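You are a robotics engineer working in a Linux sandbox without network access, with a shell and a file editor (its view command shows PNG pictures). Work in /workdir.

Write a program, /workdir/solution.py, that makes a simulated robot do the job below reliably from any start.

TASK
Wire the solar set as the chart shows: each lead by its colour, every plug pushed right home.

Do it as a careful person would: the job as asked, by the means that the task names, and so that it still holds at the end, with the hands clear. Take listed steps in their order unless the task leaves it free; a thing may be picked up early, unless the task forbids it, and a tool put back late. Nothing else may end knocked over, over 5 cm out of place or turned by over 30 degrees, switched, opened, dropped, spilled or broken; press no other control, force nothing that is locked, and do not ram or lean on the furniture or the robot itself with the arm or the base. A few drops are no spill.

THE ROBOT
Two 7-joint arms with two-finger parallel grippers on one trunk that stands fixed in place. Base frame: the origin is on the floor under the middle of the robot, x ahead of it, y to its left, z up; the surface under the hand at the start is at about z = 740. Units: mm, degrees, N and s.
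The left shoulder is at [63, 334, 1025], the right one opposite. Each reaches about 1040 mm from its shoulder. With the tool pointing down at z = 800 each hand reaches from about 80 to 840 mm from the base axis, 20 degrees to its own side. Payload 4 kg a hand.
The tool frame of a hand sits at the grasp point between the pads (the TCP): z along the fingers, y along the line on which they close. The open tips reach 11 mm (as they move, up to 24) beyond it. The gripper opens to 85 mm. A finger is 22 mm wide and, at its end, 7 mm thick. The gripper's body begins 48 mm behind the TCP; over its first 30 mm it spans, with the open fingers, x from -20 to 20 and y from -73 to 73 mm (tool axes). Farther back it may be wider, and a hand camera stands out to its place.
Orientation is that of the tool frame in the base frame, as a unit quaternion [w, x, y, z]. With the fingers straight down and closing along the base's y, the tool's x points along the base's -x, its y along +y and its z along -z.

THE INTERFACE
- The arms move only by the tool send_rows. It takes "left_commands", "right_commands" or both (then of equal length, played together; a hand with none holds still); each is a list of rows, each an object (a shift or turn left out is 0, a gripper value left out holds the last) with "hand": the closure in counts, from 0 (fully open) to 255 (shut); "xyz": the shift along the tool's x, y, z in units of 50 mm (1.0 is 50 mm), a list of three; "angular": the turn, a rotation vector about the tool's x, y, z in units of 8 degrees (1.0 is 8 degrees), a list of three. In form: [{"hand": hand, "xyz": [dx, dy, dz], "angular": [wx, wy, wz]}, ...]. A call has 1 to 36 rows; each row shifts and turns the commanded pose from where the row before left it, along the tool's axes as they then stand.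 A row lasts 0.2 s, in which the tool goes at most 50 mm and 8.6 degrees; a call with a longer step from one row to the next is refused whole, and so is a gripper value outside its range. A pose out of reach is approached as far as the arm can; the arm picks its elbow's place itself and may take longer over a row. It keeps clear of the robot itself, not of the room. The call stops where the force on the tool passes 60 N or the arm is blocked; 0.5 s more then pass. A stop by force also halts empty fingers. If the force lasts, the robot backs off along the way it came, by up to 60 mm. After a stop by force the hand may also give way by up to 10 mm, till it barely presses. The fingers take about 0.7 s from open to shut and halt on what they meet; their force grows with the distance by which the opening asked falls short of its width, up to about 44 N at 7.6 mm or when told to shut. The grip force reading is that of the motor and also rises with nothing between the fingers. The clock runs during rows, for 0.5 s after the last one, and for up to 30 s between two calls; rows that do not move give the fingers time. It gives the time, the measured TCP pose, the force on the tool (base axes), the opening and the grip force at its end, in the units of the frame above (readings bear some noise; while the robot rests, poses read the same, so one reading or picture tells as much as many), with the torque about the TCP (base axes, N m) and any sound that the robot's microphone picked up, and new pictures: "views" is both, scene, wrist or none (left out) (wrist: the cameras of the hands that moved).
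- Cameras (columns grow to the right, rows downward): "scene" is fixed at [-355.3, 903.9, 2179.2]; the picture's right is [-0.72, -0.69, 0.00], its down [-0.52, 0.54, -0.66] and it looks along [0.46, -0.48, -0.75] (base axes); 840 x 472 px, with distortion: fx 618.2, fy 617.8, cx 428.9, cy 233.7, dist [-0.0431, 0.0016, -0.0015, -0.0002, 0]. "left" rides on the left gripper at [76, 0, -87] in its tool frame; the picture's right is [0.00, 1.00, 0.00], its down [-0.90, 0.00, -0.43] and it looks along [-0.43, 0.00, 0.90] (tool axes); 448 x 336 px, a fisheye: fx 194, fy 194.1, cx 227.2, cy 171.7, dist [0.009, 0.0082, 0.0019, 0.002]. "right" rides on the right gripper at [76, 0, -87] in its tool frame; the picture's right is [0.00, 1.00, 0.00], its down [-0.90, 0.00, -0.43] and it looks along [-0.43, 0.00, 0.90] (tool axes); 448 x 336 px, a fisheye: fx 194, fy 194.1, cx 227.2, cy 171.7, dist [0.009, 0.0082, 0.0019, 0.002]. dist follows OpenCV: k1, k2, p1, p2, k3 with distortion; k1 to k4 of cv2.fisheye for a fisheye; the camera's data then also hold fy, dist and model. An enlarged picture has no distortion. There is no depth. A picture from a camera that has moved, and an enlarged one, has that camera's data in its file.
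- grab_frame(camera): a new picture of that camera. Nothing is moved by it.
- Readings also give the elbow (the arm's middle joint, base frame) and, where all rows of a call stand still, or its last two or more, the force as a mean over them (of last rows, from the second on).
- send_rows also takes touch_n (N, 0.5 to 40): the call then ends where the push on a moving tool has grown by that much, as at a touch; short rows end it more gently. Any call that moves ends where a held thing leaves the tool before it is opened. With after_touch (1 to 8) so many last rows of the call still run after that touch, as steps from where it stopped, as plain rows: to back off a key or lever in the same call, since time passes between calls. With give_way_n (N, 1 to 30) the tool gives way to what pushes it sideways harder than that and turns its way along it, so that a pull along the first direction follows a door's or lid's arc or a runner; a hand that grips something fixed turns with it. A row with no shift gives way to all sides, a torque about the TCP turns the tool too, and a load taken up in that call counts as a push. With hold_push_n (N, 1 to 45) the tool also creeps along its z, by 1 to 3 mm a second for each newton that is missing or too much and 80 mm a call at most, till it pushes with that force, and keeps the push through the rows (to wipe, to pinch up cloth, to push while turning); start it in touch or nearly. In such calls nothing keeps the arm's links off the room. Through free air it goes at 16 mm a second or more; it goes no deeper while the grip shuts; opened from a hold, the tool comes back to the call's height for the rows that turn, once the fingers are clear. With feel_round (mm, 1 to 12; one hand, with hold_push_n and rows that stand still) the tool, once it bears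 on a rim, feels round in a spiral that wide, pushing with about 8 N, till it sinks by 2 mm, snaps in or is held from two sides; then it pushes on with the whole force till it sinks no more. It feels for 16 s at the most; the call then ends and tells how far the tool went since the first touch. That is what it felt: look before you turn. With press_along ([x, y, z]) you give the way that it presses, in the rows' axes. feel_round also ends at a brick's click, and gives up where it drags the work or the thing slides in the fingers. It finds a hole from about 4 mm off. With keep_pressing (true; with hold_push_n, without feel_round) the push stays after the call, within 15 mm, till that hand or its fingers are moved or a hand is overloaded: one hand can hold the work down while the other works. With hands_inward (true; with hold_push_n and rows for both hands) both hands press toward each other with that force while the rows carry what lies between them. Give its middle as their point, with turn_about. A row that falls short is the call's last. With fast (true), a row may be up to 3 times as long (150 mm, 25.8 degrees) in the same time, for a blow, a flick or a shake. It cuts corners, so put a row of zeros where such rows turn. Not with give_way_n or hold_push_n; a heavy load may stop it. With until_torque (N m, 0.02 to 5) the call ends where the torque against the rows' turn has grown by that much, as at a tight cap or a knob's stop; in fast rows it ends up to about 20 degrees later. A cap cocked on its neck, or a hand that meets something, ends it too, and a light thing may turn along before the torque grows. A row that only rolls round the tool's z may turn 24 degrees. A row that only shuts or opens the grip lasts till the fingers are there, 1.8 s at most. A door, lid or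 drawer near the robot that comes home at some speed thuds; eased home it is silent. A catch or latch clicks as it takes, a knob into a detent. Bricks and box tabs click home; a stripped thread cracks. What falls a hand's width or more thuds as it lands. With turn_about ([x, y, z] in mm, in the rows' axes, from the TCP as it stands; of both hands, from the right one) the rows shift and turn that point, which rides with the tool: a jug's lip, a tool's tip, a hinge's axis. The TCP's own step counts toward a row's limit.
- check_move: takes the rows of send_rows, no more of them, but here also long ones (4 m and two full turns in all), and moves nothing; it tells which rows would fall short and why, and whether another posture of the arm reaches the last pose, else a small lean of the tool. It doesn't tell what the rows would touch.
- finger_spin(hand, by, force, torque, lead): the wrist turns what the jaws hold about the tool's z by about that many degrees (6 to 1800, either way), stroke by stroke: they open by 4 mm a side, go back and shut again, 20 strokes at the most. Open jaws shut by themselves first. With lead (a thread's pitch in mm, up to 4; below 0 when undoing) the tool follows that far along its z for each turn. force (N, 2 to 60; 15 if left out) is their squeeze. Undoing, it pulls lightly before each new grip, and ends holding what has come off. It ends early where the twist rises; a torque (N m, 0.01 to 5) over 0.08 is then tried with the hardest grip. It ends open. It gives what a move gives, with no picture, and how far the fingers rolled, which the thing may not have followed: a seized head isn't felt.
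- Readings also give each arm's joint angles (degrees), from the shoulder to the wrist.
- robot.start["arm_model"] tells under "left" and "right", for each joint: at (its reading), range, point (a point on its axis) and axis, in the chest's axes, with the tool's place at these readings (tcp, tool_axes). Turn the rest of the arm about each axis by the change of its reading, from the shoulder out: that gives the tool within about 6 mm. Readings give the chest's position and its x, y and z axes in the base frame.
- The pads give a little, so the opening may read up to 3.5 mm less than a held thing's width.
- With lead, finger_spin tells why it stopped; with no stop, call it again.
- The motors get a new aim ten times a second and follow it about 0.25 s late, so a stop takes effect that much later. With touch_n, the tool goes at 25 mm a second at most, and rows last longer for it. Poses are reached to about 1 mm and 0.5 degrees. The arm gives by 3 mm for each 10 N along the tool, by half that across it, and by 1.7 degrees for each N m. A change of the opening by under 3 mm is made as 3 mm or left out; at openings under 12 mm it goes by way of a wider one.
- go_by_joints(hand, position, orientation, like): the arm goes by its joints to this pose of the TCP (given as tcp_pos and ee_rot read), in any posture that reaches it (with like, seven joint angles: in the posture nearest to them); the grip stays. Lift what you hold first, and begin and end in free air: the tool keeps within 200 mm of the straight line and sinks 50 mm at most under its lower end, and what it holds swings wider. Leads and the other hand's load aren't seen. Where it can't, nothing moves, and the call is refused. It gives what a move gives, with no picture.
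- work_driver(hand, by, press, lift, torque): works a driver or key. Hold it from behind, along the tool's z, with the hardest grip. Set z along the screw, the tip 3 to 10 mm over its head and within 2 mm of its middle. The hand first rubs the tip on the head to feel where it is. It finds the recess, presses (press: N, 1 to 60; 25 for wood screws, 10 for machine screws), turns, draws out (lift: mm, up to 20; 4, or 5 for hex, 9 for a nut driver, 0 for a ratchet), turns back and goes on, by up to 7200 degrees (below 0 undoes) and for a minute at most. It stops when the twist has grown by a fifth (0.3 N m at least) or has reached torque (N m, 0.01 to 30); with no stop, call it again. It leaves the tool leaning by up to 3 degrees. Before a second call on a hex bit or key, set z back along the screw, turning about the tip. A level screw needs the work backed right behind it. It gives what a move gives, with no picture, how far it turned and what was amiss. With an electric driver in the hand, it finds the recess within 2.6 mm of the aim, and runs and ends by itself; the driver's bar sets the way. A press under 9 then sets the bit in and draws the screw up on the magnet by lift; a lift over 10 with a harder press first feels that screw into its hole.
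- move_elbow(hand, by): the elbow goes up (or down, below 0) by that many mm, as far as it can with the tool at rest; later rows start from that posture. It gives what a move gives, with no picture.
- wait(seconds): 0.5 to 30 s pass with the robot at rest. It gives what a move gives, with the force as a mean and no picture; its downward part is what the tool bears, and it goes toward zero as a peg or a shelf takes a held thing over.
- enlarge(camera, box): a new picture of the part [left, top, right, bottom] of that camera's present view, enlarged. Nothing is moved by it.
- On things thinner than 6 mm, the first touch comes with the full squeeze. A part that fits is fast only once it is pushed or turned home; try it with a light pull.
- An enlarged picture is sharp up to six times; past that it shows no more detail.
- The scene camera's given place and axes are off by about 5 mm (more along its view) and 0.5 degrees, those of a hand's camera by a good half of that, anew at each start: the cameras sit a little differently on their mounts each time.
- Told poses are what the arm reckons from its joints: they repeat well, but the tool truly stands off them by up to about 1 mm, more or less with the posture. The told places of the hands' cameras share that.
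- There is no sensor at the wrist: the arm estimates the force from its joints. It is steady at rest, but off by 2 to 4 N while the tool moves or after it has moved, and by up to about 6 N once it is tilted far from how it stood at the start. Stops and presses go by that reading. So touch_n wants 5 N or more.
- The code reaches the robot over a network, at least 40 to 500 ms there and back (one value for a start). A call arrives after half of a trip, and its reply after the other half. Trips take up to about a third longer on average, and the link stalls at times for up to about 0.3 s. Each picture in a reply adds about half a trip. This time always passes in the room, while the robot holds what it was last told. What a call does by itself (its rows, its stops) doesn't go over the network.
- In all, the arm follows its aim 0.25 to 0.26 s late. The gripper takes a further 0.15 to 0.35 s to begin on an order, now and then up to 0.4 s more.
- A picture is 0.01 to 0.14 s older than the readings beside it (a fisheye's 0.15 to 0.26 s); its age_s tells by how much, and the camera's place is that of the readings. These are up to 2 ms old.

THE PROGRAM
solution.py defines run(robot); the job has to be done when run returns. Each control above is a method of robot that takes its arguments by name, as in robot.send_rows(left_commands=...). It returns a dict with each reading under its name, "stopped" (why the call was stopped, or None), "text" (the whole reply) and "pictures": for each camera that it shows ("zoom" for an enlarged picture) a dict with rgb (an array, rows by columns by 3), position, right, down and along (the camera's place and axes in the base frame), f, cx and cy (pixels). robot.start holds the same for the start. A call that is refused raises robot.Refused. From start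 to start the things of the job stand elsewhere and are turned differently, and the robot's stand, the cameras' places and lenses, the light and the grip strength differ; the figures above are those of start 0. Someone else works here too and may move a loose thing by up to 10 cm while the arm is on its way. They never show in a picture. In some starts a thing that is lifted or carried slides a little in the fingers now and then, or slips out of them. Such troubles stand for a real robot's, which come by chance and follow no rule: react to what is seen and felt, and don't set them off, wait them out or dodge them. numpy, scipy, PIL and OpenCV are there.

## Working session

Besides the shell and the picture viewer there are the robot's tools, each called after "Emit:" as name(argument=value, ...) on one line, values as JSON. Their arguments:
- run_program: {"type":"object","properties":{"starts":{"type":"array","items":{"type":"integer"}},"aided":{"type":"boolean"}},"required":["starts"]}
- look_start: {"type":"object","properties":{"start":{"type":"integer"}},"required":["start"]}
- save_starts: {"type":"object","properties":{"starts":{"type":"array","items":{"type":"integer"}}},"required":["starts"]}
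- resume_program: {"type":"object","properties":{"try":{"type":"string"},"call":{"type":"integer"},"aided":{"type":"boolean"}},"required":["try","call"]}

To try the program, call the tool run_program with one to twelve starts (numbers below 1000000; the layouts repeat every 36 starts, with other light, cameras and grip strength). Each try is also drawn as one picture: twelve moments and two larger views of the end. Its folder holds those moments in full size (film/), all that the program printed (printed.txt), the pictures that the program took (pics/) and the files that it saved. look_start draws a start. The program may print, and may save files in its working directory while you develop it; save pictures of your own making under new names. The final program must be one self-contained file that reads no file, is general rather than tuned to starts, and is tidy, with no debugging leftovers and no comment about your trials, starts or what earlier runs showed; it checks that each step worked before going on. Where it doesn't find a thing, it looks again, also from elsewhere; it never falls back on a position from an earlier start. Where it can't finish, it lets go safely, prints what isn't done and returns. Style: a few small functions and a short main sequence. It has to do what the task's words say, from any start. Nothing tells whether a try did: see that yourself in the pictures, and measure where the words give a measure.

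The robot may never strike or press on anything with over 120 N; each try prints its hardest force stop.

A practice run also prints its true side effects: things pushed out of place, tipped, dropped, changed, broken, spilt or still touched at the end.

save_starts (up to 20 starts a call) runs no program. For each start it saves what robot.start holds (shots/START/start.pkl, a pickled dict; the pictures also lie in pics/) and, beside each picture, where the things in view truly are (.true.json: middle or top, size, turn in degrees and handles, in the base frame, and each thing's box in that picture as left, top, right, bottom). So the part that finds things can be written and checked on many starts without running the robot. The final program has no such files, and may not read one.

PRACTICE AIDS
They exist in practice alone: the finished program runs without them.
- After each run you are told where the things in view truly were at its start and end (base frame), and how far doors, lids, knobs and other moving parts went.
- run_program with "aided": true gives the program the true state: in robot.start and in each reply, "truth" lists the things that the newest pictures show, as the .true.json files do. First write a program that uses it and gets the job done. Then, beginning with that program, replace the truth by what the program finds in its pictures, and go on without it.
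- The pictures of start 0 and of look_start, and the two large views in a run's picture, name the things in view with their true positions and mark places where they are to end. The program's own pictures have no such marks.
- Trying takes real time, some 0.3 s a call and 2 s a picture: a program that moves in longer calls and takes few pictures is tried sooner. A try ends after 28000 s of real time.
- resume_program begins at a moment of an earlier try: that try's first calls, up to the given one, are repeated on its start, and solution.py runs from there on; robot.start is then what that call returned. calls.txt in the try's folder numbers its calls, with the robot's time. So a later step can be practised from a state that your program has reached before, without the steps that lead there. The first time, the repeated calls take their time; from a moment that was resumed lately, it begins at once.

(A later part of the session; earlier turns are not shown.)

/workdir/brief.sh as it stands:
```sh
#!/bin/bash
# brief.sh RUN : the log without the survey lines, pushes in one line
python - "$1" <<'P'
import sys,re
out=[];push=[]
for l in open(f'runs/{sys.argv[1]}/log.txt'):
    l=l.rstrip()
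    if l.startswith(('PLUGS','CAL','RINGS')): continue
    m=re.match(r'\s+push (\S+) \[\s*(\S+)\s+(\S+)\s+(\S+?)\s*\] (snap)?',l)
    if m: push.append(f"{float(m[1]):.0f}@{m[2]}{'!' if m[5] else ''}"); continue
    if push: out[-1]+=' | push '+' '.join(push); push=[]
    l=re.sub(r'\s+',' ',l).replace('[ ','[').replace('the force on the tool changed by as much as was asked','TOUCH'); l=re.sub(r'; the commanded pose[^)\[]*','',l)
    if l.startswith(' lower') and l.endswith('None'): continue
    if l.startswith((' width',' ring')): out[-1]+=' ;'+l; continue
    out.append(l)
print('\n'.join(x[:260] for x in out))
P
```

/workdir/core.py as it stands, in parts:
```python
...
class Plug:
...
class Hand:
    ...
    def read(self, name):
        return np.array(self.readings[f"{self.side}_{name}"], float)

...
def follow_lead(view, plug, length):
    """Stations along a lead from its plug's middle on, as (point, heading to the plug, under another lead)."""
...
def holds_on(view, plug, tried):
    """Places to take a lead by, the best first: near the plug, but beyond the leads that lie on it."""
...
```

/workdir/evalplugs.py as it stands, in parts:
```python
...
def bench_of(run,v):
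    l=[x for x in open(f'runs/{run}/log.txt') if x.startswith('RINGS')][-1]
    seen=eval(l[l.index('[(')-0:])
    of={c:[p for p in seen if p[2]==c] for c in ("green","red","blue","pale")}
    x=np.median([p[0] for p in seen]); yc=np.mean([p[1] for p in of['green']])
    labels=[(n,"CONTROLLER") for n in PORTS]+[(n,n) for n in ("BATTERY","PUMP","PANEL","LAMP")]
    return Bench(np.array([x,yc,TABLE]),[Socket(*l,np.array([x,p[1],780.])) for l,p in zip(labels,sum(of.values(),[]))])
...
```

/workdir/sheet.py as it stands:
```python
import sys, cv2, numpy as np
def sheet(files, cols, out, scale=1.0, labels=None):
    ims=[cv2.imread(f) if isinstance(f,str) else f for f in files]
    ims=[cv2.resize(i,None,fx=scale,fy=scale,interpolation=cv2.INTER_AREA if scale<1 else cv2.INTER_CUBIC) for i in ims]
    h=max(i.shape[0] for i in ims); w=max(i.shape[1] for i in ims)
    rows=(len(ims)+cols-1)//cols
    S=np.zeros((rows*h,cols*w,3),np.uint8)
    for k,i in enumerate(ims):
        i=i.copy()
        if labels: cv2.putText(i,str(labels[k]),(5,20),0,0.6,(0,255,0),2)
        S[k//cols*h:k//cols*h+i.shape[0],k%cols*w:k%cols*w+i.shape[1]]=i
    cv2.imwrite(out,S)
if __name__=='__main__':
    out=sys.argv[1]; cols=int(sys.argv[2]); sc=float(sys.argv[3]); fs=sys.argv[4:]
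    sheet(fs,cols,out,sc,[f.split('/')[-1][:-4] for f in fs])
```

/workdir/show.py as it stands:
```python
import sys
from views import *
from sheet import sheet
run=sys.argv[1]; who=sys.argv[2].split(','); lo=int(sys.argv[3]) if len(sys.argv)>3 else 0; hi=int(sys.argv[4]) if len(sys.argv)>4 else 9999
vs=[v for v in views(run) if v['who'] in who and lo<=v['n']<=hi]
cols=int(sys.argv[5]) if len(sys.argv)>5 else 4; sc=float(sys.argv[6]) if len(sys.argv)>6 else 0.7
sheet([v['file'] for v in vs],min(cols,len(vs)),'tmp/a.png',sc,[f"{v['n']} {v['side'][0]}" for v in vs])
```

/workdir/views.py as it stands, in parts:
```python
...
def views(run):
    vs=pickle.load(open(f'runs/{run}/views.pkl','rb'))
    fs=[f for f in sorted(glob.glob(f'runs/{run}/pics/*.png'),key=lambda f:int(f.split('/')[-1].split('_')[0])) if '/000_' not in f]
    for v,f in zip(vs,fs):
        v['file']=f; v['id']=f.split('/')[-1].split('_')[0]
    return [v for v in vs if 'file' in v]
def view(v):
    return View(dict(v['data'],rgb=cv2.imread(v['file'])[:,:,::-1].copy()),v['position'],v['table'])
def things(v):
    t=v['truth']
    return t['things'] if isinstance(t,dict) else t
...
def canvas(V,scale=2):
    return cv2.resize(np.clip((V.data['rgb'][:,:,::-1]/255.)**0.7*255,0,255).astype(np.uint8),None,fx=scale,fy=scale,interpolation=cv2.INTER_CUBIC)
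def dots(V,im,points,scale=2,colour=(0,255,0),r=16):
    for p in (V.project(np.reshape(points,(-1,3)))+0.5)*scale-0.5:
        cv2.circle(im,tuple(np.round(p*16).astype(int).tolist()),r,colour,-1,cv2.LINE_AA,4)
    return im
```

Emit:
run_program(starts=[1,3,9,14,15,16,17,18,19,20,21,22], aided=true)

```text
start 1: the program ran to its end; ended at 833 s after 467 calls; force stops 0; side effects: none; picture: runs/020_start1/film.png
truly, at the start (base frame, mm): yellow lead middle [444.0, -115.0, 743.0]; yellow plug middle [552.0, -84.0, 748.0], turned -116.0 degrees; yellow plug middle [487.0, -219.0, 748.0], turned -116.0 degrees; red lead middle [429.0, -386.0, 743.0]; red plug middle [492.0, -293.0, 748.0], turned -76.0 degrees; red plug middle [528.0, -439.0, 748.0], turned -76.0 degrees; white lead middle [462.0, 347.0, 743.0]; white plug middle [560.0, 403.0, 748.0], turned -102.0 degrees; white plug middle [528.0, 256.0, 748.0], turned -102.0 degrees; blue lead middle [492.0, 67.0, 743.0]; blue plug middle [586.0, 129.0, 748.0], turned -98.0 degrees; blue plug middle [564.0, -20.0, 748.0], turned -98.0 degrees
truly, at the end (base frame, mm): yellow lead middle [560.0, 143.0, 753.0]; yellow plug middle [641.0, 310.0, 780.0], turned -90.0 degrees; yellow plug middle [641.0, -26.0, 780.0], turned -90.0 degrees; red lead middle [558.0, 78.0, 752.0]; red plug middle [641.0, 145.0, 780.0], turned -90.0 degrees; red plug middle [641.0, 22.0, 780.0], turned -90.0 degrees; white lead middle [547.0, -161.0, 763.0]; white plug middle [641.0, -122.0, 780.0], turned -90.0 degrees; white plug middle [641.0, -235.0, 780.0], turned -90.0 degrees; blue lead middle [567.0, -235.0, 752.0]; blue plug middle [641.0, -74.0, 780.0], turned -90.0 degrees; blue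 plug middle [641.0, -385.0, 780.0], turned -90.0 degrees

start 3: the program ran to its end; ended at 1065 s after 545 calls; force stops 0; side effects: none; picture: runs/020_start3/film.png
truly, at the start (base frame, mm): yellow lead middle [493.0, -71.0, 743.0]; yellow plug middle [574.0, 5.0, 748.0], turned -89.0 degrees; yellow plug middle [577.0, -145.0, 748.0], turned -89.0 degrees; red lead middle [387.0, -343.0, 742.0]; red plug middle [447.0, -248.0, 748.0], turned -75.0 degrees; red plug middle [487.0, -393.0, 748.0], turned -75.0 degrees; white lead middle [536.0, 248.0, 744.0]; white plug middle [599.0, 280.0, 751.0], turned -90.0 degrees; white plug middle [615.0, 135.0, 748.0], turned -86.0 degrees; blue lead middle [478.0, 164.0, 743.0]; blue plug middle [588.0, 186.0, 748.0], turned -120.0 degrees; blue plug middle [512.0, 57.0, 748.0], turned -120.0 degrees
truly, at the end (base frame, mm): yellow lead middle [567.0, 184.0, 760.0]; yellow plug middle [640.0, 360.0, 780.0], turned -90.0 degrees; yellow plug middle [639.0, 24.0, 779.0], turned -89.0 degrees; red lead middle [560.0, 125.0, 758.0]; red plug middle [641.0, 195.0, 780.0], turned -90.0 degrees; red plug middle [640.0, 72.0, 781.0], turned -90.0 degrees; white lead middle [559.0, -80.0, 764.0]; white plug middle [641.0, -72.0, 780.0], turned -90.0 degrees; white plug middle [641.0, -185.0, 780.0], turned -90.0 degrees; blue lead middle [558.0, -180.0, 751.0]; blue plug middle [641.0, -24.0, 780.0], turned -90.0 degrees; blue plug middle [641.0, -335.0, 780.0], turned -90.0 degrees

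start 9: the program ran to its end; ended at 944 s after 540 calls; force stops 0; side effects: none; picture: runs/020_start9/film.png
truly, at the start (base frame, mm): yellow lead middle [492.0, -78.0, 743.0]; yellow plug middle [586.0, -17.0, 748.0], turned -99.0 degrees; yellow plug middle [562.0, -165.0, 748.0], turned -99.0 degrees; red lead middle [569.0, -261.0, 743.0]; red plug middle [630.0, -152.0, 748.0], turned -80.0 degrees; red plug middle [657.0, -299.0, 748.0], turned -79.0 degrees; white lead middle [596.0, 478.0, 743.0]; white plug middle [703.0, 511.0, 748.0], turned -115.0 degrees; white plug middle [640.0, 375.0, 748.0], turned -115.0 degrees; blue lead middle [551.0, 179.0, 743.0]; blue plug middle [593.0, 283.0, 748.0], turned -64.0 degrees; blue plug middle [660.0, 148.0, 748.0], turned -64.0 degrees
truly, at the end (base frame, mm): yellow lead middle [609.0, 241.0, 753.0]; yellow plug middle [691.0, 410.0, 780.0], turned -89.0 degrees; yellow plug middle [691.0, 74.0, 780.0], turned -90.0 degrees; red lead middle [614.0, 158.0, 753.0]; red plug middle [691.0, 245.0, 780.0], turned -90.0 degrees; red plug middle [691.0, 122.0, 780.0], turned -90.0 degrees; white lead middle [616.0, -73.0, 752.0]; white plug middle [691.0, -22.0, 780.0], turned -90.0 degrees; white plug middle [691.0, -135.0, 780.0], turned -90.0 degrees; blue lead middle [620.0, -108.0, 752.0]; blue plug middle [691.0, 26.0, 780.0], turned -90.0 degrees; blue plug middle [691.0, -285.0, 780.0], turned -90.0 degrees

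start 14: the program ran to its end; ended at 1184 s after 567 calls; force stops 0; side effects: none; picture: runs/020_start14/film.png
truly, at the start (base frame, mm): yellow lead middle [512.0, -73.0, 743.0]; yellow plug middle [573.0, 20.0, 748.0], turned -75.0 degrees; yellow plug middle [611.0, -125.0, 748.0], turned -75.0 degrees; red lead middle [551.0, -326.0, 743.0]; red plug middle [647.0, -268.0, 748.0], turned -101.0 degrees; red plug middle [618.0, -415.0, 748.0], turned -101.0 degrees; white lead middle [543.0, 410.0, 743.0]; white plug middle [621.0, 490.0, 748.0], turned -87.0 degrees; white plug middle [630.0, 340.0, 748.0], turned -87.0 degrees; blue lead middle [553.0, 107.0, 743.0]; blue plug middle [618.0, 199.0, 748.0], turned -77.0 degrees; blue plug middle [651.0, 52.0, 748.0], turned -77.0 degrees
truly, at the end (base frame, mm): yellow lead middle [616.0, 239.0, 750.0]; yellow plug middle [691.0, 410.0, 780.0], turned -89.0 degrees; yellow plug middle [690.0, 74.0, 779.0], turned -91.0 degrees; red lead middle [611.0, 179.0, 754.0]; red plug middle [691.0, 245.0, 780.0], turned -90.0 degrees; red plug middle [691.0, 122.0, 780.0], turned -90.0 degrees; white lead middle [612.0, -73.0, 754.0]; white plug middle [691.0, -22.0, 780.0], turned -90.0 degrees; white plug middle [690.0, -135.0, 780.0], turned -90.0 degrees; blue lead middle [613.0, -135.0, 751.0]; blue plug middle [691.0, 26.0, 780.0], turned -89.0 degrees; blue plug middle [690.0, -285.0, 780.0], turned -91.0 degrees

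start 15: the program ran to its end; ended at 854 s after 400 calls; force stops 0; side effects: none; picture: runs/020_start15/film.png
truly, at the start (base frame, mm): yellow lead middle [517.0, -161.0, 743.0]; yellow plug middle [624.0, -130.0, 748.0], turned -116.0 degrees; yellow plug middle [559.0, -265.0, 748.0], turned -116.0 degrees; red lead middle [424.0, -394.0, 741.0]; red plug middle [484.0, -299.0, 748.0], turned -74.0 degrees; red plug middle [524.0, -443.0, 748.0], turned -74.0 degrees; white lead middle [456.0, 276.0, 743.0]; white plug middle [546.0, 341.0, 748.0], turned -96.0 degrees; white plug middle [531.0, 192.0, 748.0], turned -96.0 degrees; blue lead middle [549.0, 102.0, 743.0]; blue plug middle [639.0, 169.0, 748.0], turned -95.0 degrees; blue plug middle [626.0, 20.0, 748.0], turned -95.0 degrees
truly, at the end (base frame, mm): yellow lead middle [609.0, 142.0, 752.0]; yellow plug middle [691.0, 310.0, 780.0], turned -89.0 degrees; yellow plug middle [691.0, -26.0, 780.0], turned -90.0 degrees; red lead middle [583.0, 66.0, 758.0]; red plug middle [691.0, 145.0, 780.0], turned -90.0 degrees; red plug middle [691.0, 22.0, 780.0], turned -90.0 degrees; white lead middle [597.0, -162.0, 763.0]; white plug middle [691.0, -122.0, 780.0], turned -90.0 degrees; white plug middle [691.0, -235.0, 780.0], turned -90.0 degrees; blue lead middle [618.0, -235.0, 752.0]; blue plug middle [691.0, -74.0, 780.0], turned -90.0 degrees; blue plug middle [691.0, -385.0, 780.0], turned -90.0 degrees

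start 16: the program ran to its end; ended at 939 s after 529 calls; force stops 0; side effects: none; picture: runs/020_start16/film.png
truly, at the start (base frame, mm): yellow lead middle [459.0, -34.0, 743.0]; yellow plug middle [559.0, 16.0, 748.0], turned -105.0 degrees; yellow plug middle [519.0, -129.0, 748.0], turned -105.0 degrees; red lead middle [394.0, -279.0, 743.0]; red plug middle [477.0, -203.0, 748.0], turned -90.0 degrees; red plug middle [477.0, -353.0, 748.0], turned -90.0 degrees; white lead middle [436.0, 418.0, 743.0]; white plug middle [542.0, 454.0, 748.0], turned -113.0 degrees; white plug middle [484.0, 316.0, 748.0], turned -113.0 degrees; blue lead middle [466.0, 210.0, 743.0]; blue plug middle [564.0, 302.0, 748.0], turned -105.0 degrees; blue plug middle [532.0, 136.0, 748.0], turned -111.0 degrees; wiring chart middle [858.0, 34.0, 873.0], turned -95.0 degrees
truly, at the end (base frame, mm): yellow lead middle [508.0, 241.0, 753.0]; yellow plug middle [591.0, 410.0, 780.0], turned -90.0 degrees; yellow plug middle [591.0, 74.0, 780.0], turned -90.0 degrees; red lead middle [512.0, 174.0, 752.0]; red plug middle [591.0, 245.0, 780.0], turned -89.0 degrees; red plug middle [591.0, 122.0, 780.0], turned -90.0 degrees; white lead middle [512.0, -65.0, 752.0]; white plug middle [591.0, -22.0, 780.0], turned -90.0 degrees; white plug middle [591.0, -135.0, 780.0], turned -90.0 degrees; blue lead middle [511.0, -151.0, 754.0]; blue plug middle [591.0, 26.0, 780.0], turned -90.0 degrees; blue plug middle [590.0, -285.0, 780.0], turned -91.0 degrees

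start 17: the program ran to its end; ended at 1081 s after 502 calls; force stops 0; side effects: none; picture: runs/020_start17/film.png
truly, at the start (base frame, mm): yellow lead middle [445.0, -209.0, 743.0]; yellow plug middle [549.0, -170.0, 748.0], turned -111.0 degrees; yellow plug middle [495.0, -309.0, 748.0], turned -111.0 degrees; red lead middle [414.0, -413.0, 743.0]; red plug middle [523.0, -388.0, 748.0], turned -119.0 degrees; red plug middle [450.0, -519.0, 748.0], turned -119.0 degrees; white lead middle [384.0, 201.0, 743.0]; white plug middle [417.0, 309.0, 748.0], turned -59.0 degrees; white plug middle [494.0, 180.0, 748.0], turned -59.0 degrees; blue lead middle [373.0, -86.0, 743.0]; blue plug middle [463.0, -20.0, 748.0], turned -96.0 degrees; blue plug middle [449.0, -170.0, 748.0], turned -96.0 degrees
truly, at the end (base frame, mm): yellow lead middle [516.0, 86.0, 752.0]; yellow plug middle [591.0, 260.0, 780.0], turned -90.0 degrees; yellow plug middle [591.0, -76.0, 780.0], turned -90.0 degrees; red lead middle [510.0, 27.0, 753.0]; red plug middle [591.0, 95.0, 780.0], turned -90.0 degrees; red plug middle [591.0, -28.0, 780.0], turned -90.0 degrees; white lead middle [494.0, -209.0, 761.0]; white plug middle [591.0, -172.0, 779.0], turned -90.0 degrees; white plug middle [591.0, -285.0, 780.0], turned -90.0 degrees; blue lead middle [523.0, -290.0, 752.0]; blue plug middle [591.0, -124.0, 780.0], turned -90.0 degrees; blue plug middle [591.0, -435.0, 780.0], turned -91.0 degrees

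start 18: the program ran to its end; ended at 80 s after 56 calls; force stops 0; side effects: none; picture: runs/020_start18/film.png
truly, at the start (base frame, mm): yellow lead middle [428.0, -78.0, 744.0]; yellow plug middle [490.0, 15.0, 748.0], turned -76.0 degrees; yellow plug middle [527.0, -131.0, 748.0], turned -76.0 degrees; red lead middle [486.0, -285.0, 743.0]; red plug middle [585.0, -232.0, 748.0], turned -104.0 degrees; red plug middle [549.0, -377.0, 748.0], turned -104.0 degrees; white lead middle [447.0, 254.0, 743.0]; white plug middle [492.0, 356.0, 748.0], turned -66.0 degrees; white plug middle [554.0, 220.0, 748.0], turned -66.0 degrees; blue lead middle [483.0, 25.0, 743.0]; blue plug middle [535.0, 125.0, 748.0], turned -69.0 degrees; blue plug middle [588.0, -15.0, 748.0], turned -69.0 degrees
truly, at the end (base frame, mm): yellow lead middle [428.0, -78.0, 744.0]; yellow plug middle [490.0, 15.0, 748.0], turned -76.0 degrees; yellow plug middle [527.0, -131.0, 748.0], turned -76.0 degrees; red lead middle [486.0, -285.0, 743.0]; red plug middle [585.0, -232.0, 748.0], turned -104.0 degrees; red plug middle [549.0, -377.0, 748.0], turned -104.0 degrees; white lead middle [447.0, 254.0, 743.0]; white plug middle [492.0, 356.0, 748.0], turned -66.0 degrees; white plug middle [554.0, 220.0, 748.0], turned -66.0 degrees; blue lead middle [483.0, 25.0, 743.0]; blue plug middle [535.0, 125.0, 748.0], turned -69.0 degrees; blue plug middle [588.0, -15.0, 748.0], turned -69.0 degrees
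Stopped: not all sockets are in sight.
Not done: no plug is in.

start 19: the program ran to its end; ended at 1217 s after 586 calls; force stops 0; side effects: none; picture: runs/020_start19/film.png
truly, at the start (base frame, mm): yellow lead middle [503.0, -92.0, 743.0]; yellow plug middle [609.0, -55.0, 748.0], turned -112.0 degrees; yellow plug middle [551.0, -194.0, 748.0], turned -112.0 degrees; red lead middle [474.0, -305.0, 743.0]; red plug middle [586.0, -293.0, 748.0], turned -126.0 degrees; red plug middle [497.0, -414.0, 748.0], turned -126.0 degrees; white lead middle [567.0, 261.0, 744.0]; white plug middle [665.0, 292.0, 748.0], turned -108.0 degrees; white plug middle [619.0, 149.0, 748.0], turned -108.0 degrees; blue lead middle [523.0, 169.0, 743.0]; blue plug middle [619.0, 227.0, 748.0], turned -100.0 degrees; blue plug middle [591.0, 80.0, 748.0], turned -100.0 degrees
truly, at the end (base frame, mm): yellow lead middle [580.0, 168.0, 759.0]; yellow plug middle [689.0, 360.0, 780.0], turned -90.0 degrees; yellow plug middle [689.0, 24.0, 779.0], turned -89.0 degrees; red lead middle [609.0, 133.0, 754.0]; red plug middle [691.0, 195.0, 780.0], turned -90.0 degrees; red plug middle [691.0, 72.0, 780.0], turned -90.0 degrees; white lead middle [607.0, -119.0, 754.0]; white plug middle [691.0, -72.0, 780.0], turned -90.0 degrees; white plug middle [691.0, -185.0, 780.0], turned -90.0 degrees; blue lead middle [622.0, -167.0, 751.0]; blue plug middle [691.0, -24.0, 780.0], turned -90.0 degrees; blue plug middle [691.0, -335.0, 780.0], turned -91.0 degrees

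start 20: the program ran to its end; ended at 677 s after 391 calls; force stops 0; side effects: none; picture: runs/020_start20/film.png
truly, at the start (base frame, mm): yellow lead middle [544.0, -133.0, 743.0]; yellow plug middle [635.0, -68.0, 748.0], turned -97.0 degrees; yellow plug middle [617.0, -217.0, 748.0], turned -97.0 degrees; red lead middle [432.0, -287.0, 742.0]; red plug middle [529.0, -231.0, 748.0], turned -102.0 degrees; red plug middle [499.0, -377.0, 748.0], turned -102.0 degrees; white lead middle [520.0, 391.0, 743.0]; white plug middle [611.0, 456.0, 748.0], turned -96.0 degrees; white plug middle [594.0, 307.0, 748.0], turned -96.0 degrees; blue lead middle [461.0, 72.0, 743.0]; blue plug middle [549.0, 141.0, 748.0], turned -94.0 degrees; blue plug middle [539.0, -8.0, 748.0], turned -94.0 degrees
truly, at the end (base frame, mm): yellow lead middle [615.0, 187.0, 753.0]; yellow plug middle [691.0, 360.0, 780.0], turned -90.0 degrees; yellow plug middle [691.0, 24.0, 780.0], turned -91.0 degrees; red lead middle [608.0, 129.0, 753.0]; red plug middle [691.0, 195.0, 780.0], turned -90.0 degrees; red plug middle [691.0, 72.0, 780.0], turned -90.0 degrees; white lead middle [597.0, -110.0, 763.0]; white plug middle [691.0, -72.0, 780.0], turned -90.0 degrees; white plug middle [691.0, -185.0, 780.0], turned -90.0 degrees; blue lead middle [614.0, -188.0, 752.0]; blue plug middle [691.0, -24.0, 780.0], turned -90.0 degrees; blue plug middle [690.0, -335.0, 780.0], turned -91.0 degrees

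start 21: the program ran to its end; ended at 1127 s after 575 calls; force stops 0; side effects: none; picture: runs/020_start21/film.png
truly, at the start (base frame, mm): yellow lead middle [386.0, -109.0, 743.0]; yellow plug middle [457.0, -23.0, 748.0], turned -82.0 degrees; yellow plug middle [479.0, -171.0, 748.0], turned -82.0 degrees; red lead middle [289.0, -454.0, 742.0]; red plug middle [324.0, -348.0, 748.0], turned -60.0 degrees; red plug middle [399.0, -478.0, 748.0], turned -60.0 degrees; white lead middle [401.0, 276.0, 743.0]; white plug middle [500.0, 328.0, 748.0], turned -104.0 degrees; white plug middle [463.0, 183.0, 748.0], turned -104.0 degrees; blue lead middle [358.0, -80.0, 744.0]; blue plug middle [470.0, 32.0, 748.0], turned -78.0 degrees; blue plug middle [501.0, -115.0, 748.0], turned -78.0 degrees; wiring chart middle [834.0, -124.0, 873.0], turned -81.0 degrees
truly, at the end (base frame, mm): yellow lead middle [465.0, 95.0, 752.0]; yellow plug middle [541.0, 260.0, 780.0], turned -89.0 degrees; yellow plug middle [541.0, -76.0, 780.0], turned -90.0 degrees; red lead middle [436.0, 25.0, 773.0]; red plug middle [541.0, 95.0, 780.0], turned -90.0 degrees; red plug middle [541.0, -28.0, 780.0], turned -90.0 degrees; white lead middle [462.0, -225.0, 752.0]; white plug middle [541.0, -172.0, 780.0], turned -90.0 degrees; white plug middle [541.0, -285.0, 780.0], turned -90.0 degrees; blue lead middle [416.0, -262.0, 753.0]; blue plug middle [541.0, -124.0, 780.0], turned -90.0 degrees; blue plug middle [541.0, -435.0, 780.0], turned -90.0 degrees

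start 22: the program ran to its end; ended at 779 s after 461 calls; force stops 0; side effects: none; picture: runs/020_start22/film.png
truly, at the start (base frame, mm): yellow lead middle [462.0, -39.0, 743.0]; yellow plug middle [511.0, 61.0, 748.0], turned -68.0 degrees; yellow plug middle [568.0, -78.0, 748.0], turned -68.0 degrees; red lead middle [563.0, -316.0, 743.0]; red plug middle [636.0, -231.0, 748.0], turned -83.0 degrees; red plug middle [655.0, -379.0, 748.0], turned -83.0 degrees; white lead middle [494.0, 373.0, 743.0]; white plug middle [600.0, 410.0, 748.0], turned -113.0 degrees; white plug middle [542.0, 272.0, 748.0], turned -113.0 degrees; blue lead middle [491.0, 50.0, 744.0]; blue plug middle [506.0, 164.0, 748.0], turned -51.0 degrees; blue plug middle [606.0, 50.0, 748.0], turned -45.0 degrees
truly, at the end (base frame, mm): yellow lead middle [606.0, 234.0, 752.0]; yellow plug middle [691.0, 410.0, 780.0], turned -89.0 degrees; yellow plug middle [691.0, 74.0, 780.0], turned -91.0 degrees; red lead middle [612.0, 181.0, 754.0]; red plug middle [691.0, 245.0, 780.0], turned -90.0 degrees; red plug middle [691.0, 122.0, 780.0], turned -90.0 degrees; white lead middle [618.0, -69.0, 754.0]; white plug middle [691.0, -22.0, 780.0], turned -90.0 degrees; white plug middle [691.0, -135.0, 780.0], turned -90.0 degrees; blue lead middle [611.0, -125.0, 752.0]; blue plug middle [691.0, 26.0, 780.0], turned -89.0 degrees; blue plug middle [691.0, -285.0, 780.0], turned -90.0 degrees
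```

```bash
cd /workdir && cat runs/020_start18/log.txt | cut -c1-400; python show.py 020_start18 look_for_rings,find_controller 0 60 5 0.8; cat > tmp/t23.py <<'E'
import sys,glob
from views import *
# how the seated plugs' x changes during a run
for run in [r.split('/')[1] for p in sys.argv[1:] for r in sorted(glob.glob(f'runs/{p}*'))]:
    hist={}
    for v in views(run):
        for t in things(v) or []:
            c=t['centre']
            if t['name'].endswith('plug') and abs(c[2]-780)<2.5 and (c[0]-555+14+25)%50-25>-8 and v['who']!='held_plug':
                h=hist.setdefault((t['name'][0],round(c[1]/12)),[])
                if not h or h[-1][1]!=c[0]: h.append((v['n'],c[0]))
    print(run,{k:h for k,h in hist.items() if len(h)>1 or h[0][1]%50!=41})
E
python tmp/t23.py 019 020
```

```text
CAL left [ 74.5  -0.6 -85. ] 0.59
CAL right [ 78.   -0.8 -88.9] 0.58
RINGS [654. -53. 740.] [(655.0, 309.3, 'pale'), (655.0, 145.0, 'red'), (655.0, 21.5, 'green'), (655.0, -26.5, 'green'), (655.0, -73.5, 'green'), (654.0, -122.0, 'green'), (653.0, -236.0, 'pale'), (672.0, -262.5, 'pale'), (653.0, -386.0, 'blue')]
RINGS [654. -53. 740.] [(655.0, 309.3, 'pale'), (655.0, 145.0, 'red'), (655.0, 21.5, 'green'), (655.0, -26.5, 'green'), (655.0, -73.5, 'green'), (654.0, -122.0, 'green'), (673.0, -213.0, 'pale'), (653.0, -236.0, 'pale'), (672.0, -262.5, 'pale'), (653.0, -386.0, 'blue')]
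RINGS [654. -53. 740.] [(655.0, 309.3, 'pale'), (655.0, 145.0, 'red'), (655.0, 21.5, 'green'), (655.0, -26.5, 'green'), (655.0, -73.5, 'green'), (654.0, -122.0, 'green'), (673.0, -213.0, 'pale'), (653.0, -236.0, 'pale'), (672.0, -262.5, 'pale'), (653.0, -386.0, 'blue')]
   GAVE UP not all sockets are in sight
END 80.1 56 127 {'send_rows': (18, 48), 'enlarge': (14, 26), 'check_move': (14, 10), 'grab_frame': (2, 3), 'go_by_joints': (8, 40)}
019_start1 {}
019_start10 {('y', 6): [(108, 641.0), (138, 640.0)]}
019_start11 {}
019_start12 {('b', -32): [(218, 540.0)], ('b', -6): [(329, 540.0)]}
019_start13 {}
019_start3 {}
019_start4 {}
019_start5 {('y', 2): [(109, 640.0)]}
019_start6 {('r', 6): [(525, 540.0)]}
019_start7 {}
019_start8 {}
019_start9 {}
020_start1 {}
020_start14 {('y', 6): [(143, 691.0), (184, 690.0)], ('b', -24): [(184, 690.0)], ('w', -11): [(333, 690.0)]}
020_start15 {}
020_start16 {('b', -24): [(182, 590.0)]}
020_start17 {}
020_start18 {}
020_start19 {('y', 30): [(68, 691.0), (143, 690.0), (273, 689.0)], ('y', 2): [(107, 691.0), (143, 690.0), (273, 689.0)]}
020_start20 {('b', -28): [(147, 690.0)]}
020_start21 {}
020_start22 {}
020_start3 {('y', 30): [(69, 641.0), (228, 640.0)], ('y', 2): [(108, 641.0), (228, 639.0)], ('r', 6): [(534, 640.0)]}
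020_start9 {}
```

View /workdir/tmp/a.png

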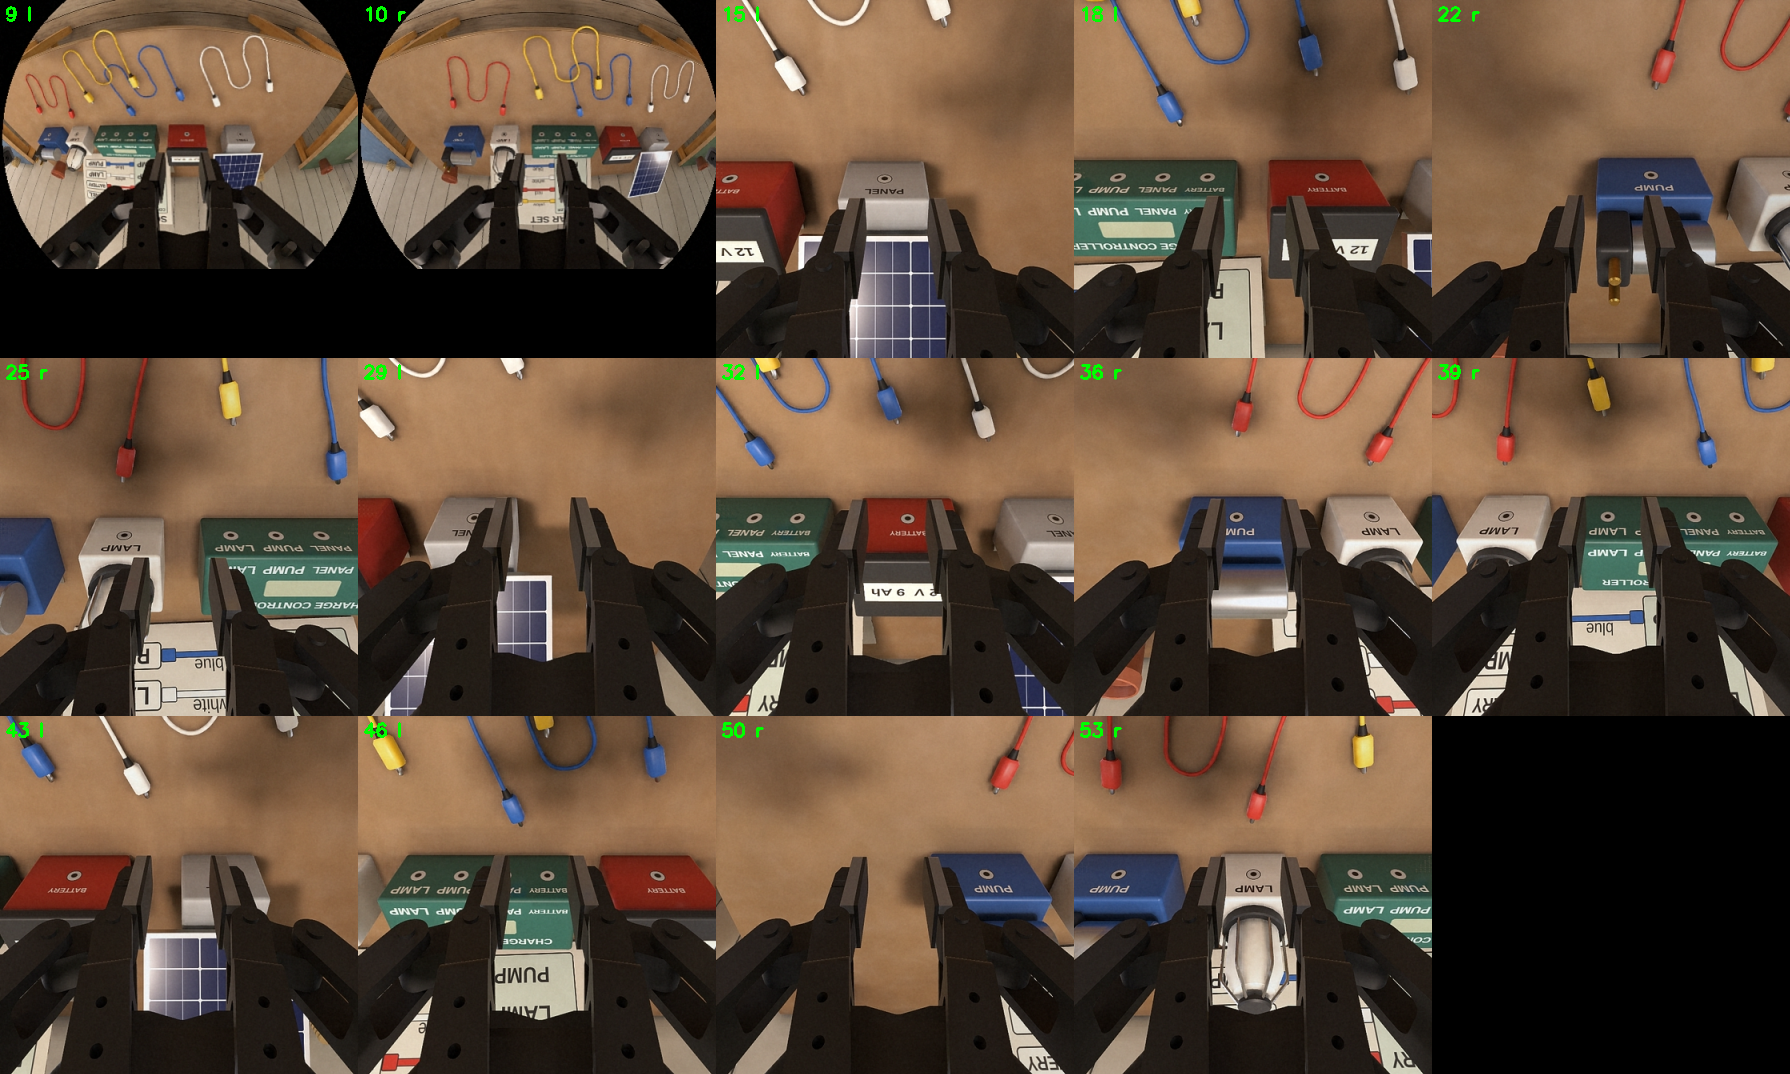

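```bash
cd /workdir && cat > tmp/last.py <<'E'
import sys
from views import *
from sheet import sheet
fs=[];ls=[]
for run in sys.argv[1:]:
    vs=[v for v in views(run) if v['who']=='look_for_rings'][-4:]
    for v in (vs[2],vs[3],vs[1],vs[0]): fs.append(v['file']); ls.append(f"{run} {v['n']}")
sheet(fs,4,'tmp/a.png',1.0,ls)
E
python tmp/last.py 020_start19 020_start3; ./brief.sh 020_start19 | grep -v '^ held' | sed 's/| true.*//' | cut -c1-200 | head -40;  ./brief.sh 020_start3 | grep -v '^ held' | sed 's/| true.*//' | cut -c1-200 | sed -n 12,30p
```

```text
JOB left yellow [609. -54.6 748. ] PANEL PANEL 65.1 call 41
 close [609.4 -54.7 748. ] -22 0.72 level 0.0 
 crowd 0.0 under [] 20 ; width 15.6
JOB left yellow [535. -8.4 748. ] PANEL CONTROLLER 154.2 call 80
 close [532.7 -7.4 748. ] -62 0.64 level 0.0 
 crowd 0.0 under [] 20 ; width 15.6
JOB right blue [593. 78.5 748. ] PUMP PUMP 233.1 call 119
 close [592. 81.2 748. ] -10 0.62 level 0.0 
 crowd 0.0 under [45, 50] 20
 pull [592. 81.2 748. ] -10 0 way 0 to [562.5 86.4 810. ] ; width 15.6
 set down [575. -100. 748.] -10
 STOP 134 stopped in row 8 (right hand): TOUCH[0.8, 1.2, 0.3] [3.8, 3.7, -3.1]
 TROUBLE the lead has caught on something
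JOB left blue [593. 81.4 748. ] PUMP PUMP 330.7 call 168
 close [594.3 80.3 748. ] -6 0.64 level False 
 pull [529.7 87. 744. ] -3 0 way 65 to [434.8 92.7 810. ] ; width 3.1
 set down [575. -100. 748.] -6
JOB right blue [573. -92.5 748. ] PUMP PUMP 407.0 call 202
 close [574. -91.2 748. ] -5 0.62 level 0.0 
 crowd 0.0 under [] 20 ; width 15.6
JOB left blue [613. 201.1 748. ] PUMP CONTROLLER 491.8 call 242
 close [615.9 204.5 748. ] 69 0.56 level 0.0 
 crowd 0.071 under [20, 25, 60] 20
 pull [615.9 204.5 748. ] 69 0 way 0 to [605.4 176.5 810. ] ; width 15.6
 set down [525. 100. 748.] 30
JOB left blue [531. 101.6 748. ] PUMP CONTROLLER 573.2 call 285
 close [531.3 100.2 748. ] 49 0.59 level 0.0 
 crowd 0.096 under [20, 25, 55, 60] 20
 pull [477.5 22.5 744. ] 61 0 way 95 to [416.5 -86.6 810. ] ; width 2.4
 set down [615. 90. 748.] 30
JOB left blue [611. 94.1 748. ] PUMP CONTROLLER 653.5 call 320
 close [612.8 92. 748. ] 46 0.62 level 0.0 
 crowd 0.0 under [] 20 ; width 15.6
JOB right white [499. -2.9 748. ] LAMP LAMP 735.5 call 360
 close [495.1 -2.4 748. ] -64 0.66 level 0.0 
 crowd 0.0 under [] 20 ; width 15.6
JOB left white [619. 187.4 748. ] LAMP CONTROLLER 821.3 call 400
 close [619.8 186.8 748. ] 46 0.71 level 0.0 
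 crowd 0.0 under [60, 65] 20
 pull [498.3 91.3 744. ] 85 0 way 160 to [481.6 -98. 810. ] ; width 3.6
JOB right blue [525.5 -99.2 748. ] PUMP PUMP 296.8 call 156
 close [523.9 -99.6 748. ] -35 0.65 level 0.0 
 crowd 0.0 under [] 20 ; width 15.6
JOB left blue [589.5 171.2 748. ] PUMP CONTROLLER 378.6 call 197
 close [589.4 171.4 748. ] 54 0.63 level 0.0 
 crowd 0.091 under [30, 35, 55, 65, 70, 75, 80, 85, 90, 95] 20
 pull [589.4 171.4 748. ] 54 0 way 0 to [571.5 147.3 810. ] ; width 15.6
 set down [473.5 120. 748. ] 30
JOB left blue [487.5 74.8 748. ] PUMP CONTROLLER 452.9 call 240
 close [486.5 75.8 748. ] 65 0.58 level 0.0 
 crowd 0.152 under [20, 25] 20
 pull [466.2 30.2 744. ] 74 0 way 50 to [443.6 -46.6 810. ] ; width 2.8
 set down [573.5 65.8 748. ] 30
JOB left blue [573.5 64. 748. ] PUMP CONTROLLER 521.4 call 275
 close [572.7 63.3 748. ] 38 0.61 level 0.0 
 crowd 0.0 under [] 20 ; width 15.6
JOB right white [525.5 121. 748. ] LAMP LAMP 597.0 call 315
 close [523.9 120.4 748. ] 11 0.74 level 0.0 
 crowd 0.154 under [] 20
```

View /workdir/tmp/a.png

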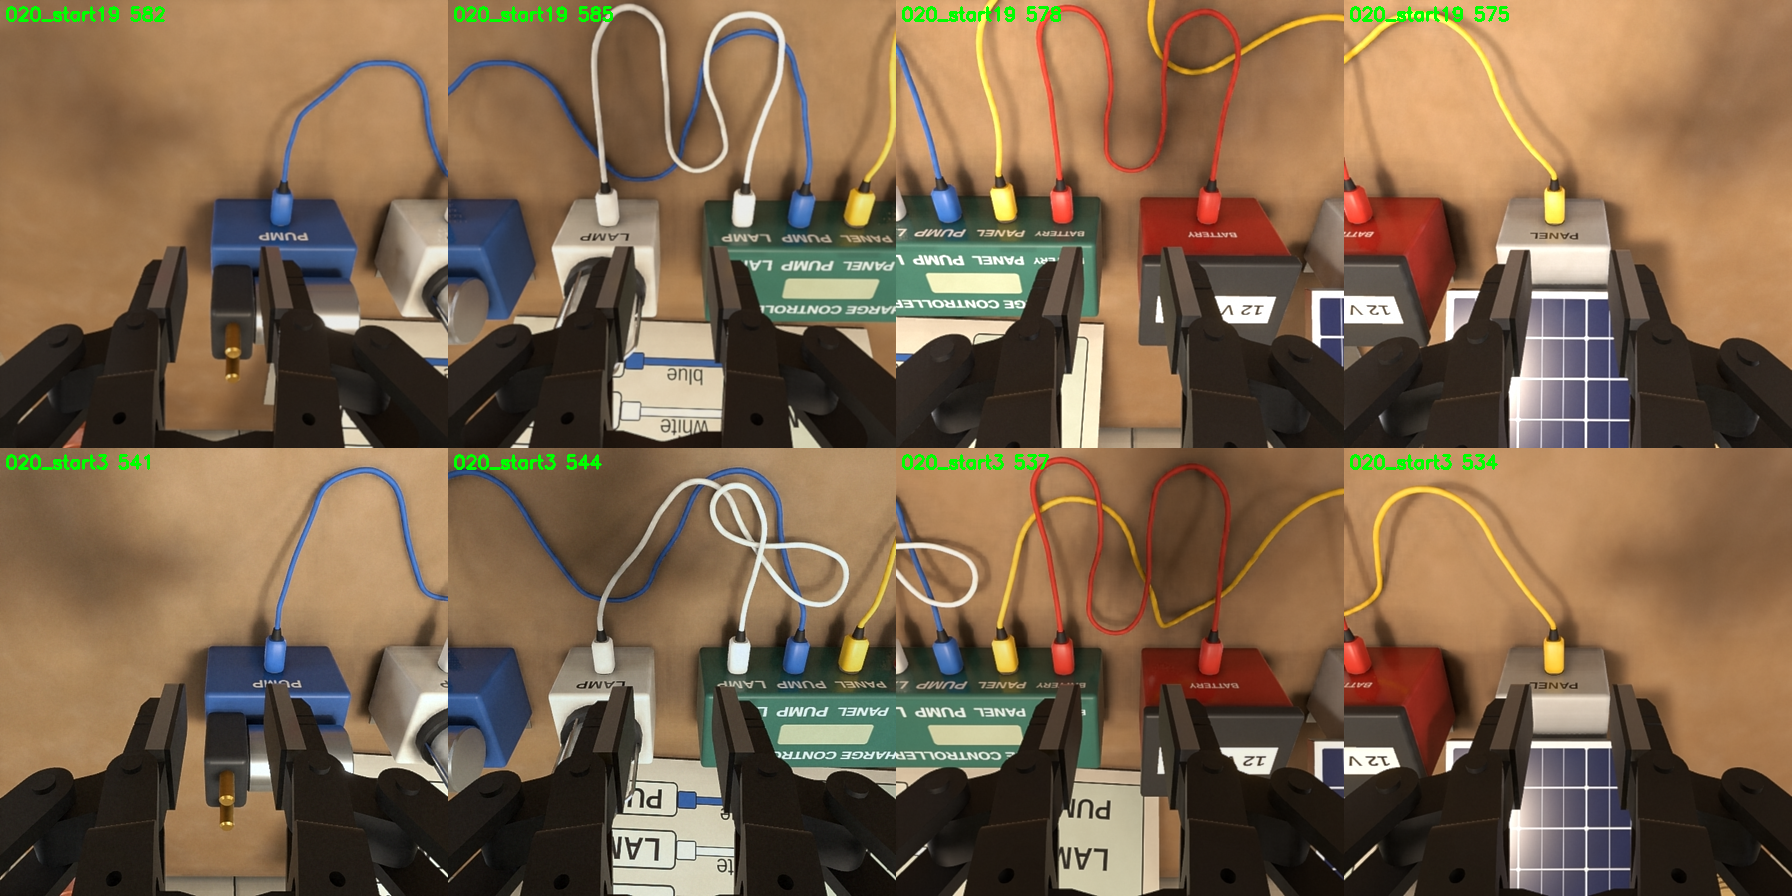

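```bash
cd /workdir && cat > tmp/t24.py <<'E'
import sys,glob,re
from views import *
from evalplugs import bench_of
from sheet import sheet
ims=[];ls=[]
runs=[r.split('/')[1] for p in sys.argv[2:] for r in sorted(glob.glob(f'runs/{p}*'))]
for run in runs:
    vs=views(run); bench=None
    for j in open(f'runs/{run}/log.txt').read().split('JOB')[1:]:
        m=re.search(r'pull \[(.*?)\] (\S+) \d+ way (\d+)',j)
        if not m or not eval(sys.argv[1],dict(way=int(m[3]),j=j)): continue
        bench=bench or bench_of(run,None)
        n=int(re.search(r'call (\d+)',j)[1]); col=j.split()[1]
        c=re.search(r'close \[(.*?)\] (\S+)',j); p=Plug(col,np.array(c[1].split(),float),float(c[2]),1)
        v=[v for v in vs if v['n']>n and v['who']=='looks_at' and v['data']['f']<400][0]; V=view(v)
        hs=holds_on(V,p,[]); h=hs[0]
        im=canvas(V,2)
        for q,_,u in follow_lead(V,p,320): dots(V,im,[q],2,(255,0,255) if u else (0,255,0),30 if u else 16)
        dots(V,im,[h[1]],2,(0,0,0),100); dots(V,im,[np.array(m[1].split(),float)],2,(0,0,255),60)
        im=im[130:730,150:750]
        ims.append(im); ls.append(f"{run[9:]}:{v['n']}{v['side'][0]} {m[3]} {[x[0] for x in hs[:5]]}")
print(len(ims)); sheet(ims[:20],min(4,len(ims)),'tmp/a.png',0.8,ls)
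E
python tmp/t24.py "way<10 or way>130 or 'TROUBLE' in j" 020; grep -h TROUBLE runs/020*/log.txt | sort | uniq -c
```

```text
5
      1    TROUBLE the lead has caught on something
      1    TROUBLE the left hand finds no hold on the red lead
```

View /workdir/tmp/a.png

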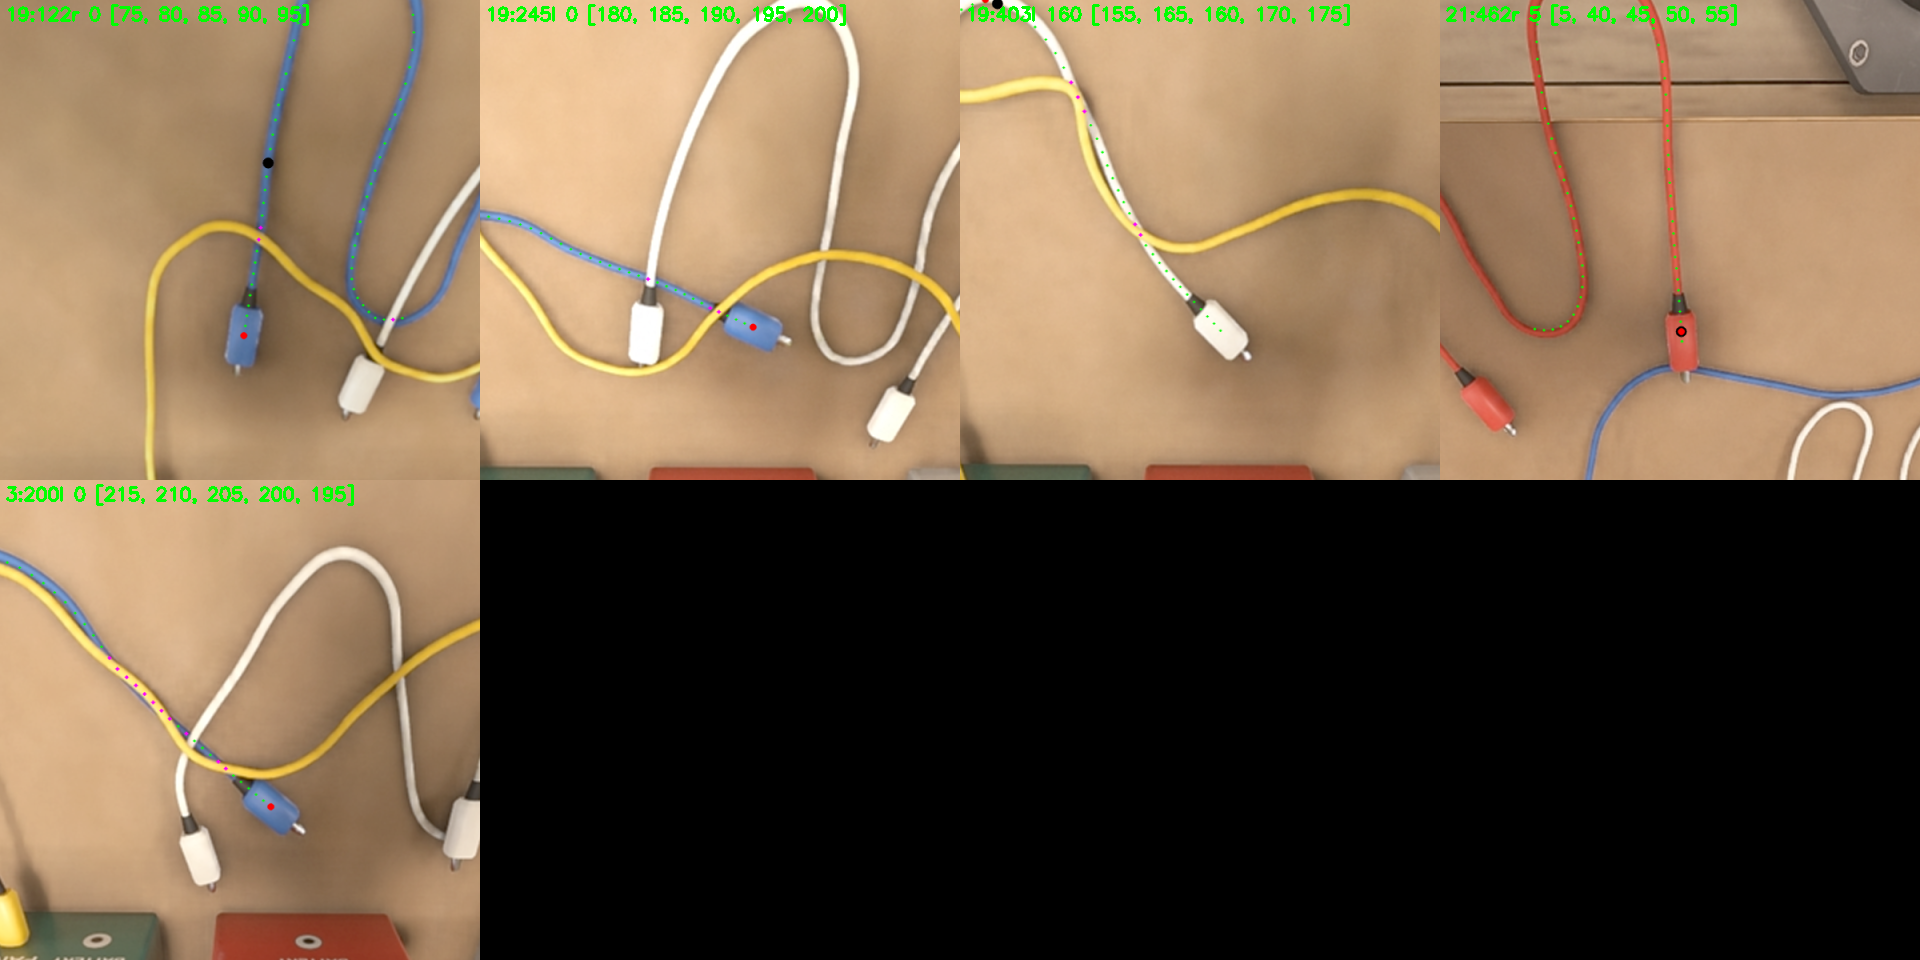

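```bash
cd /workdir && python - <<'E'
from views import *
print([(v['n'],round(v['data']['f']),v['data'].get('model')) for v in views('020_start19') if v['who']=='looks_at'][:8])
E
sed -i "s/v\['data'\]\['f'\]<400/v['data']['f']<300/; s/im=im\[130:730,150:750\]/c=V.colours; m2=np.stack([c['blue']+c['white'],c['yellow']+c['white'],c['red']+c['yellow']+c['white']],-1).clip(0,1)*255; im=np.vstack([im[200:700,200:700],cv2.resize(m2.astype(np.uint8),None,fx=2,fy=2)[200:700,200:700]])/" tmp/t24.py; sed -i 's/min(4,len(ims))/min(5,len(ims))/' tmp/t24.py; python tmp/t24.py "way<10 or way>130 or 'TROUBLE' in j" 020
```

```text
[(44, 303, None), (83, 303, None), (122, 303, None), (126, 199, None), (171, 303, None), (174, 199, None), (205, 303, None), (245, 303, None)]
5
```

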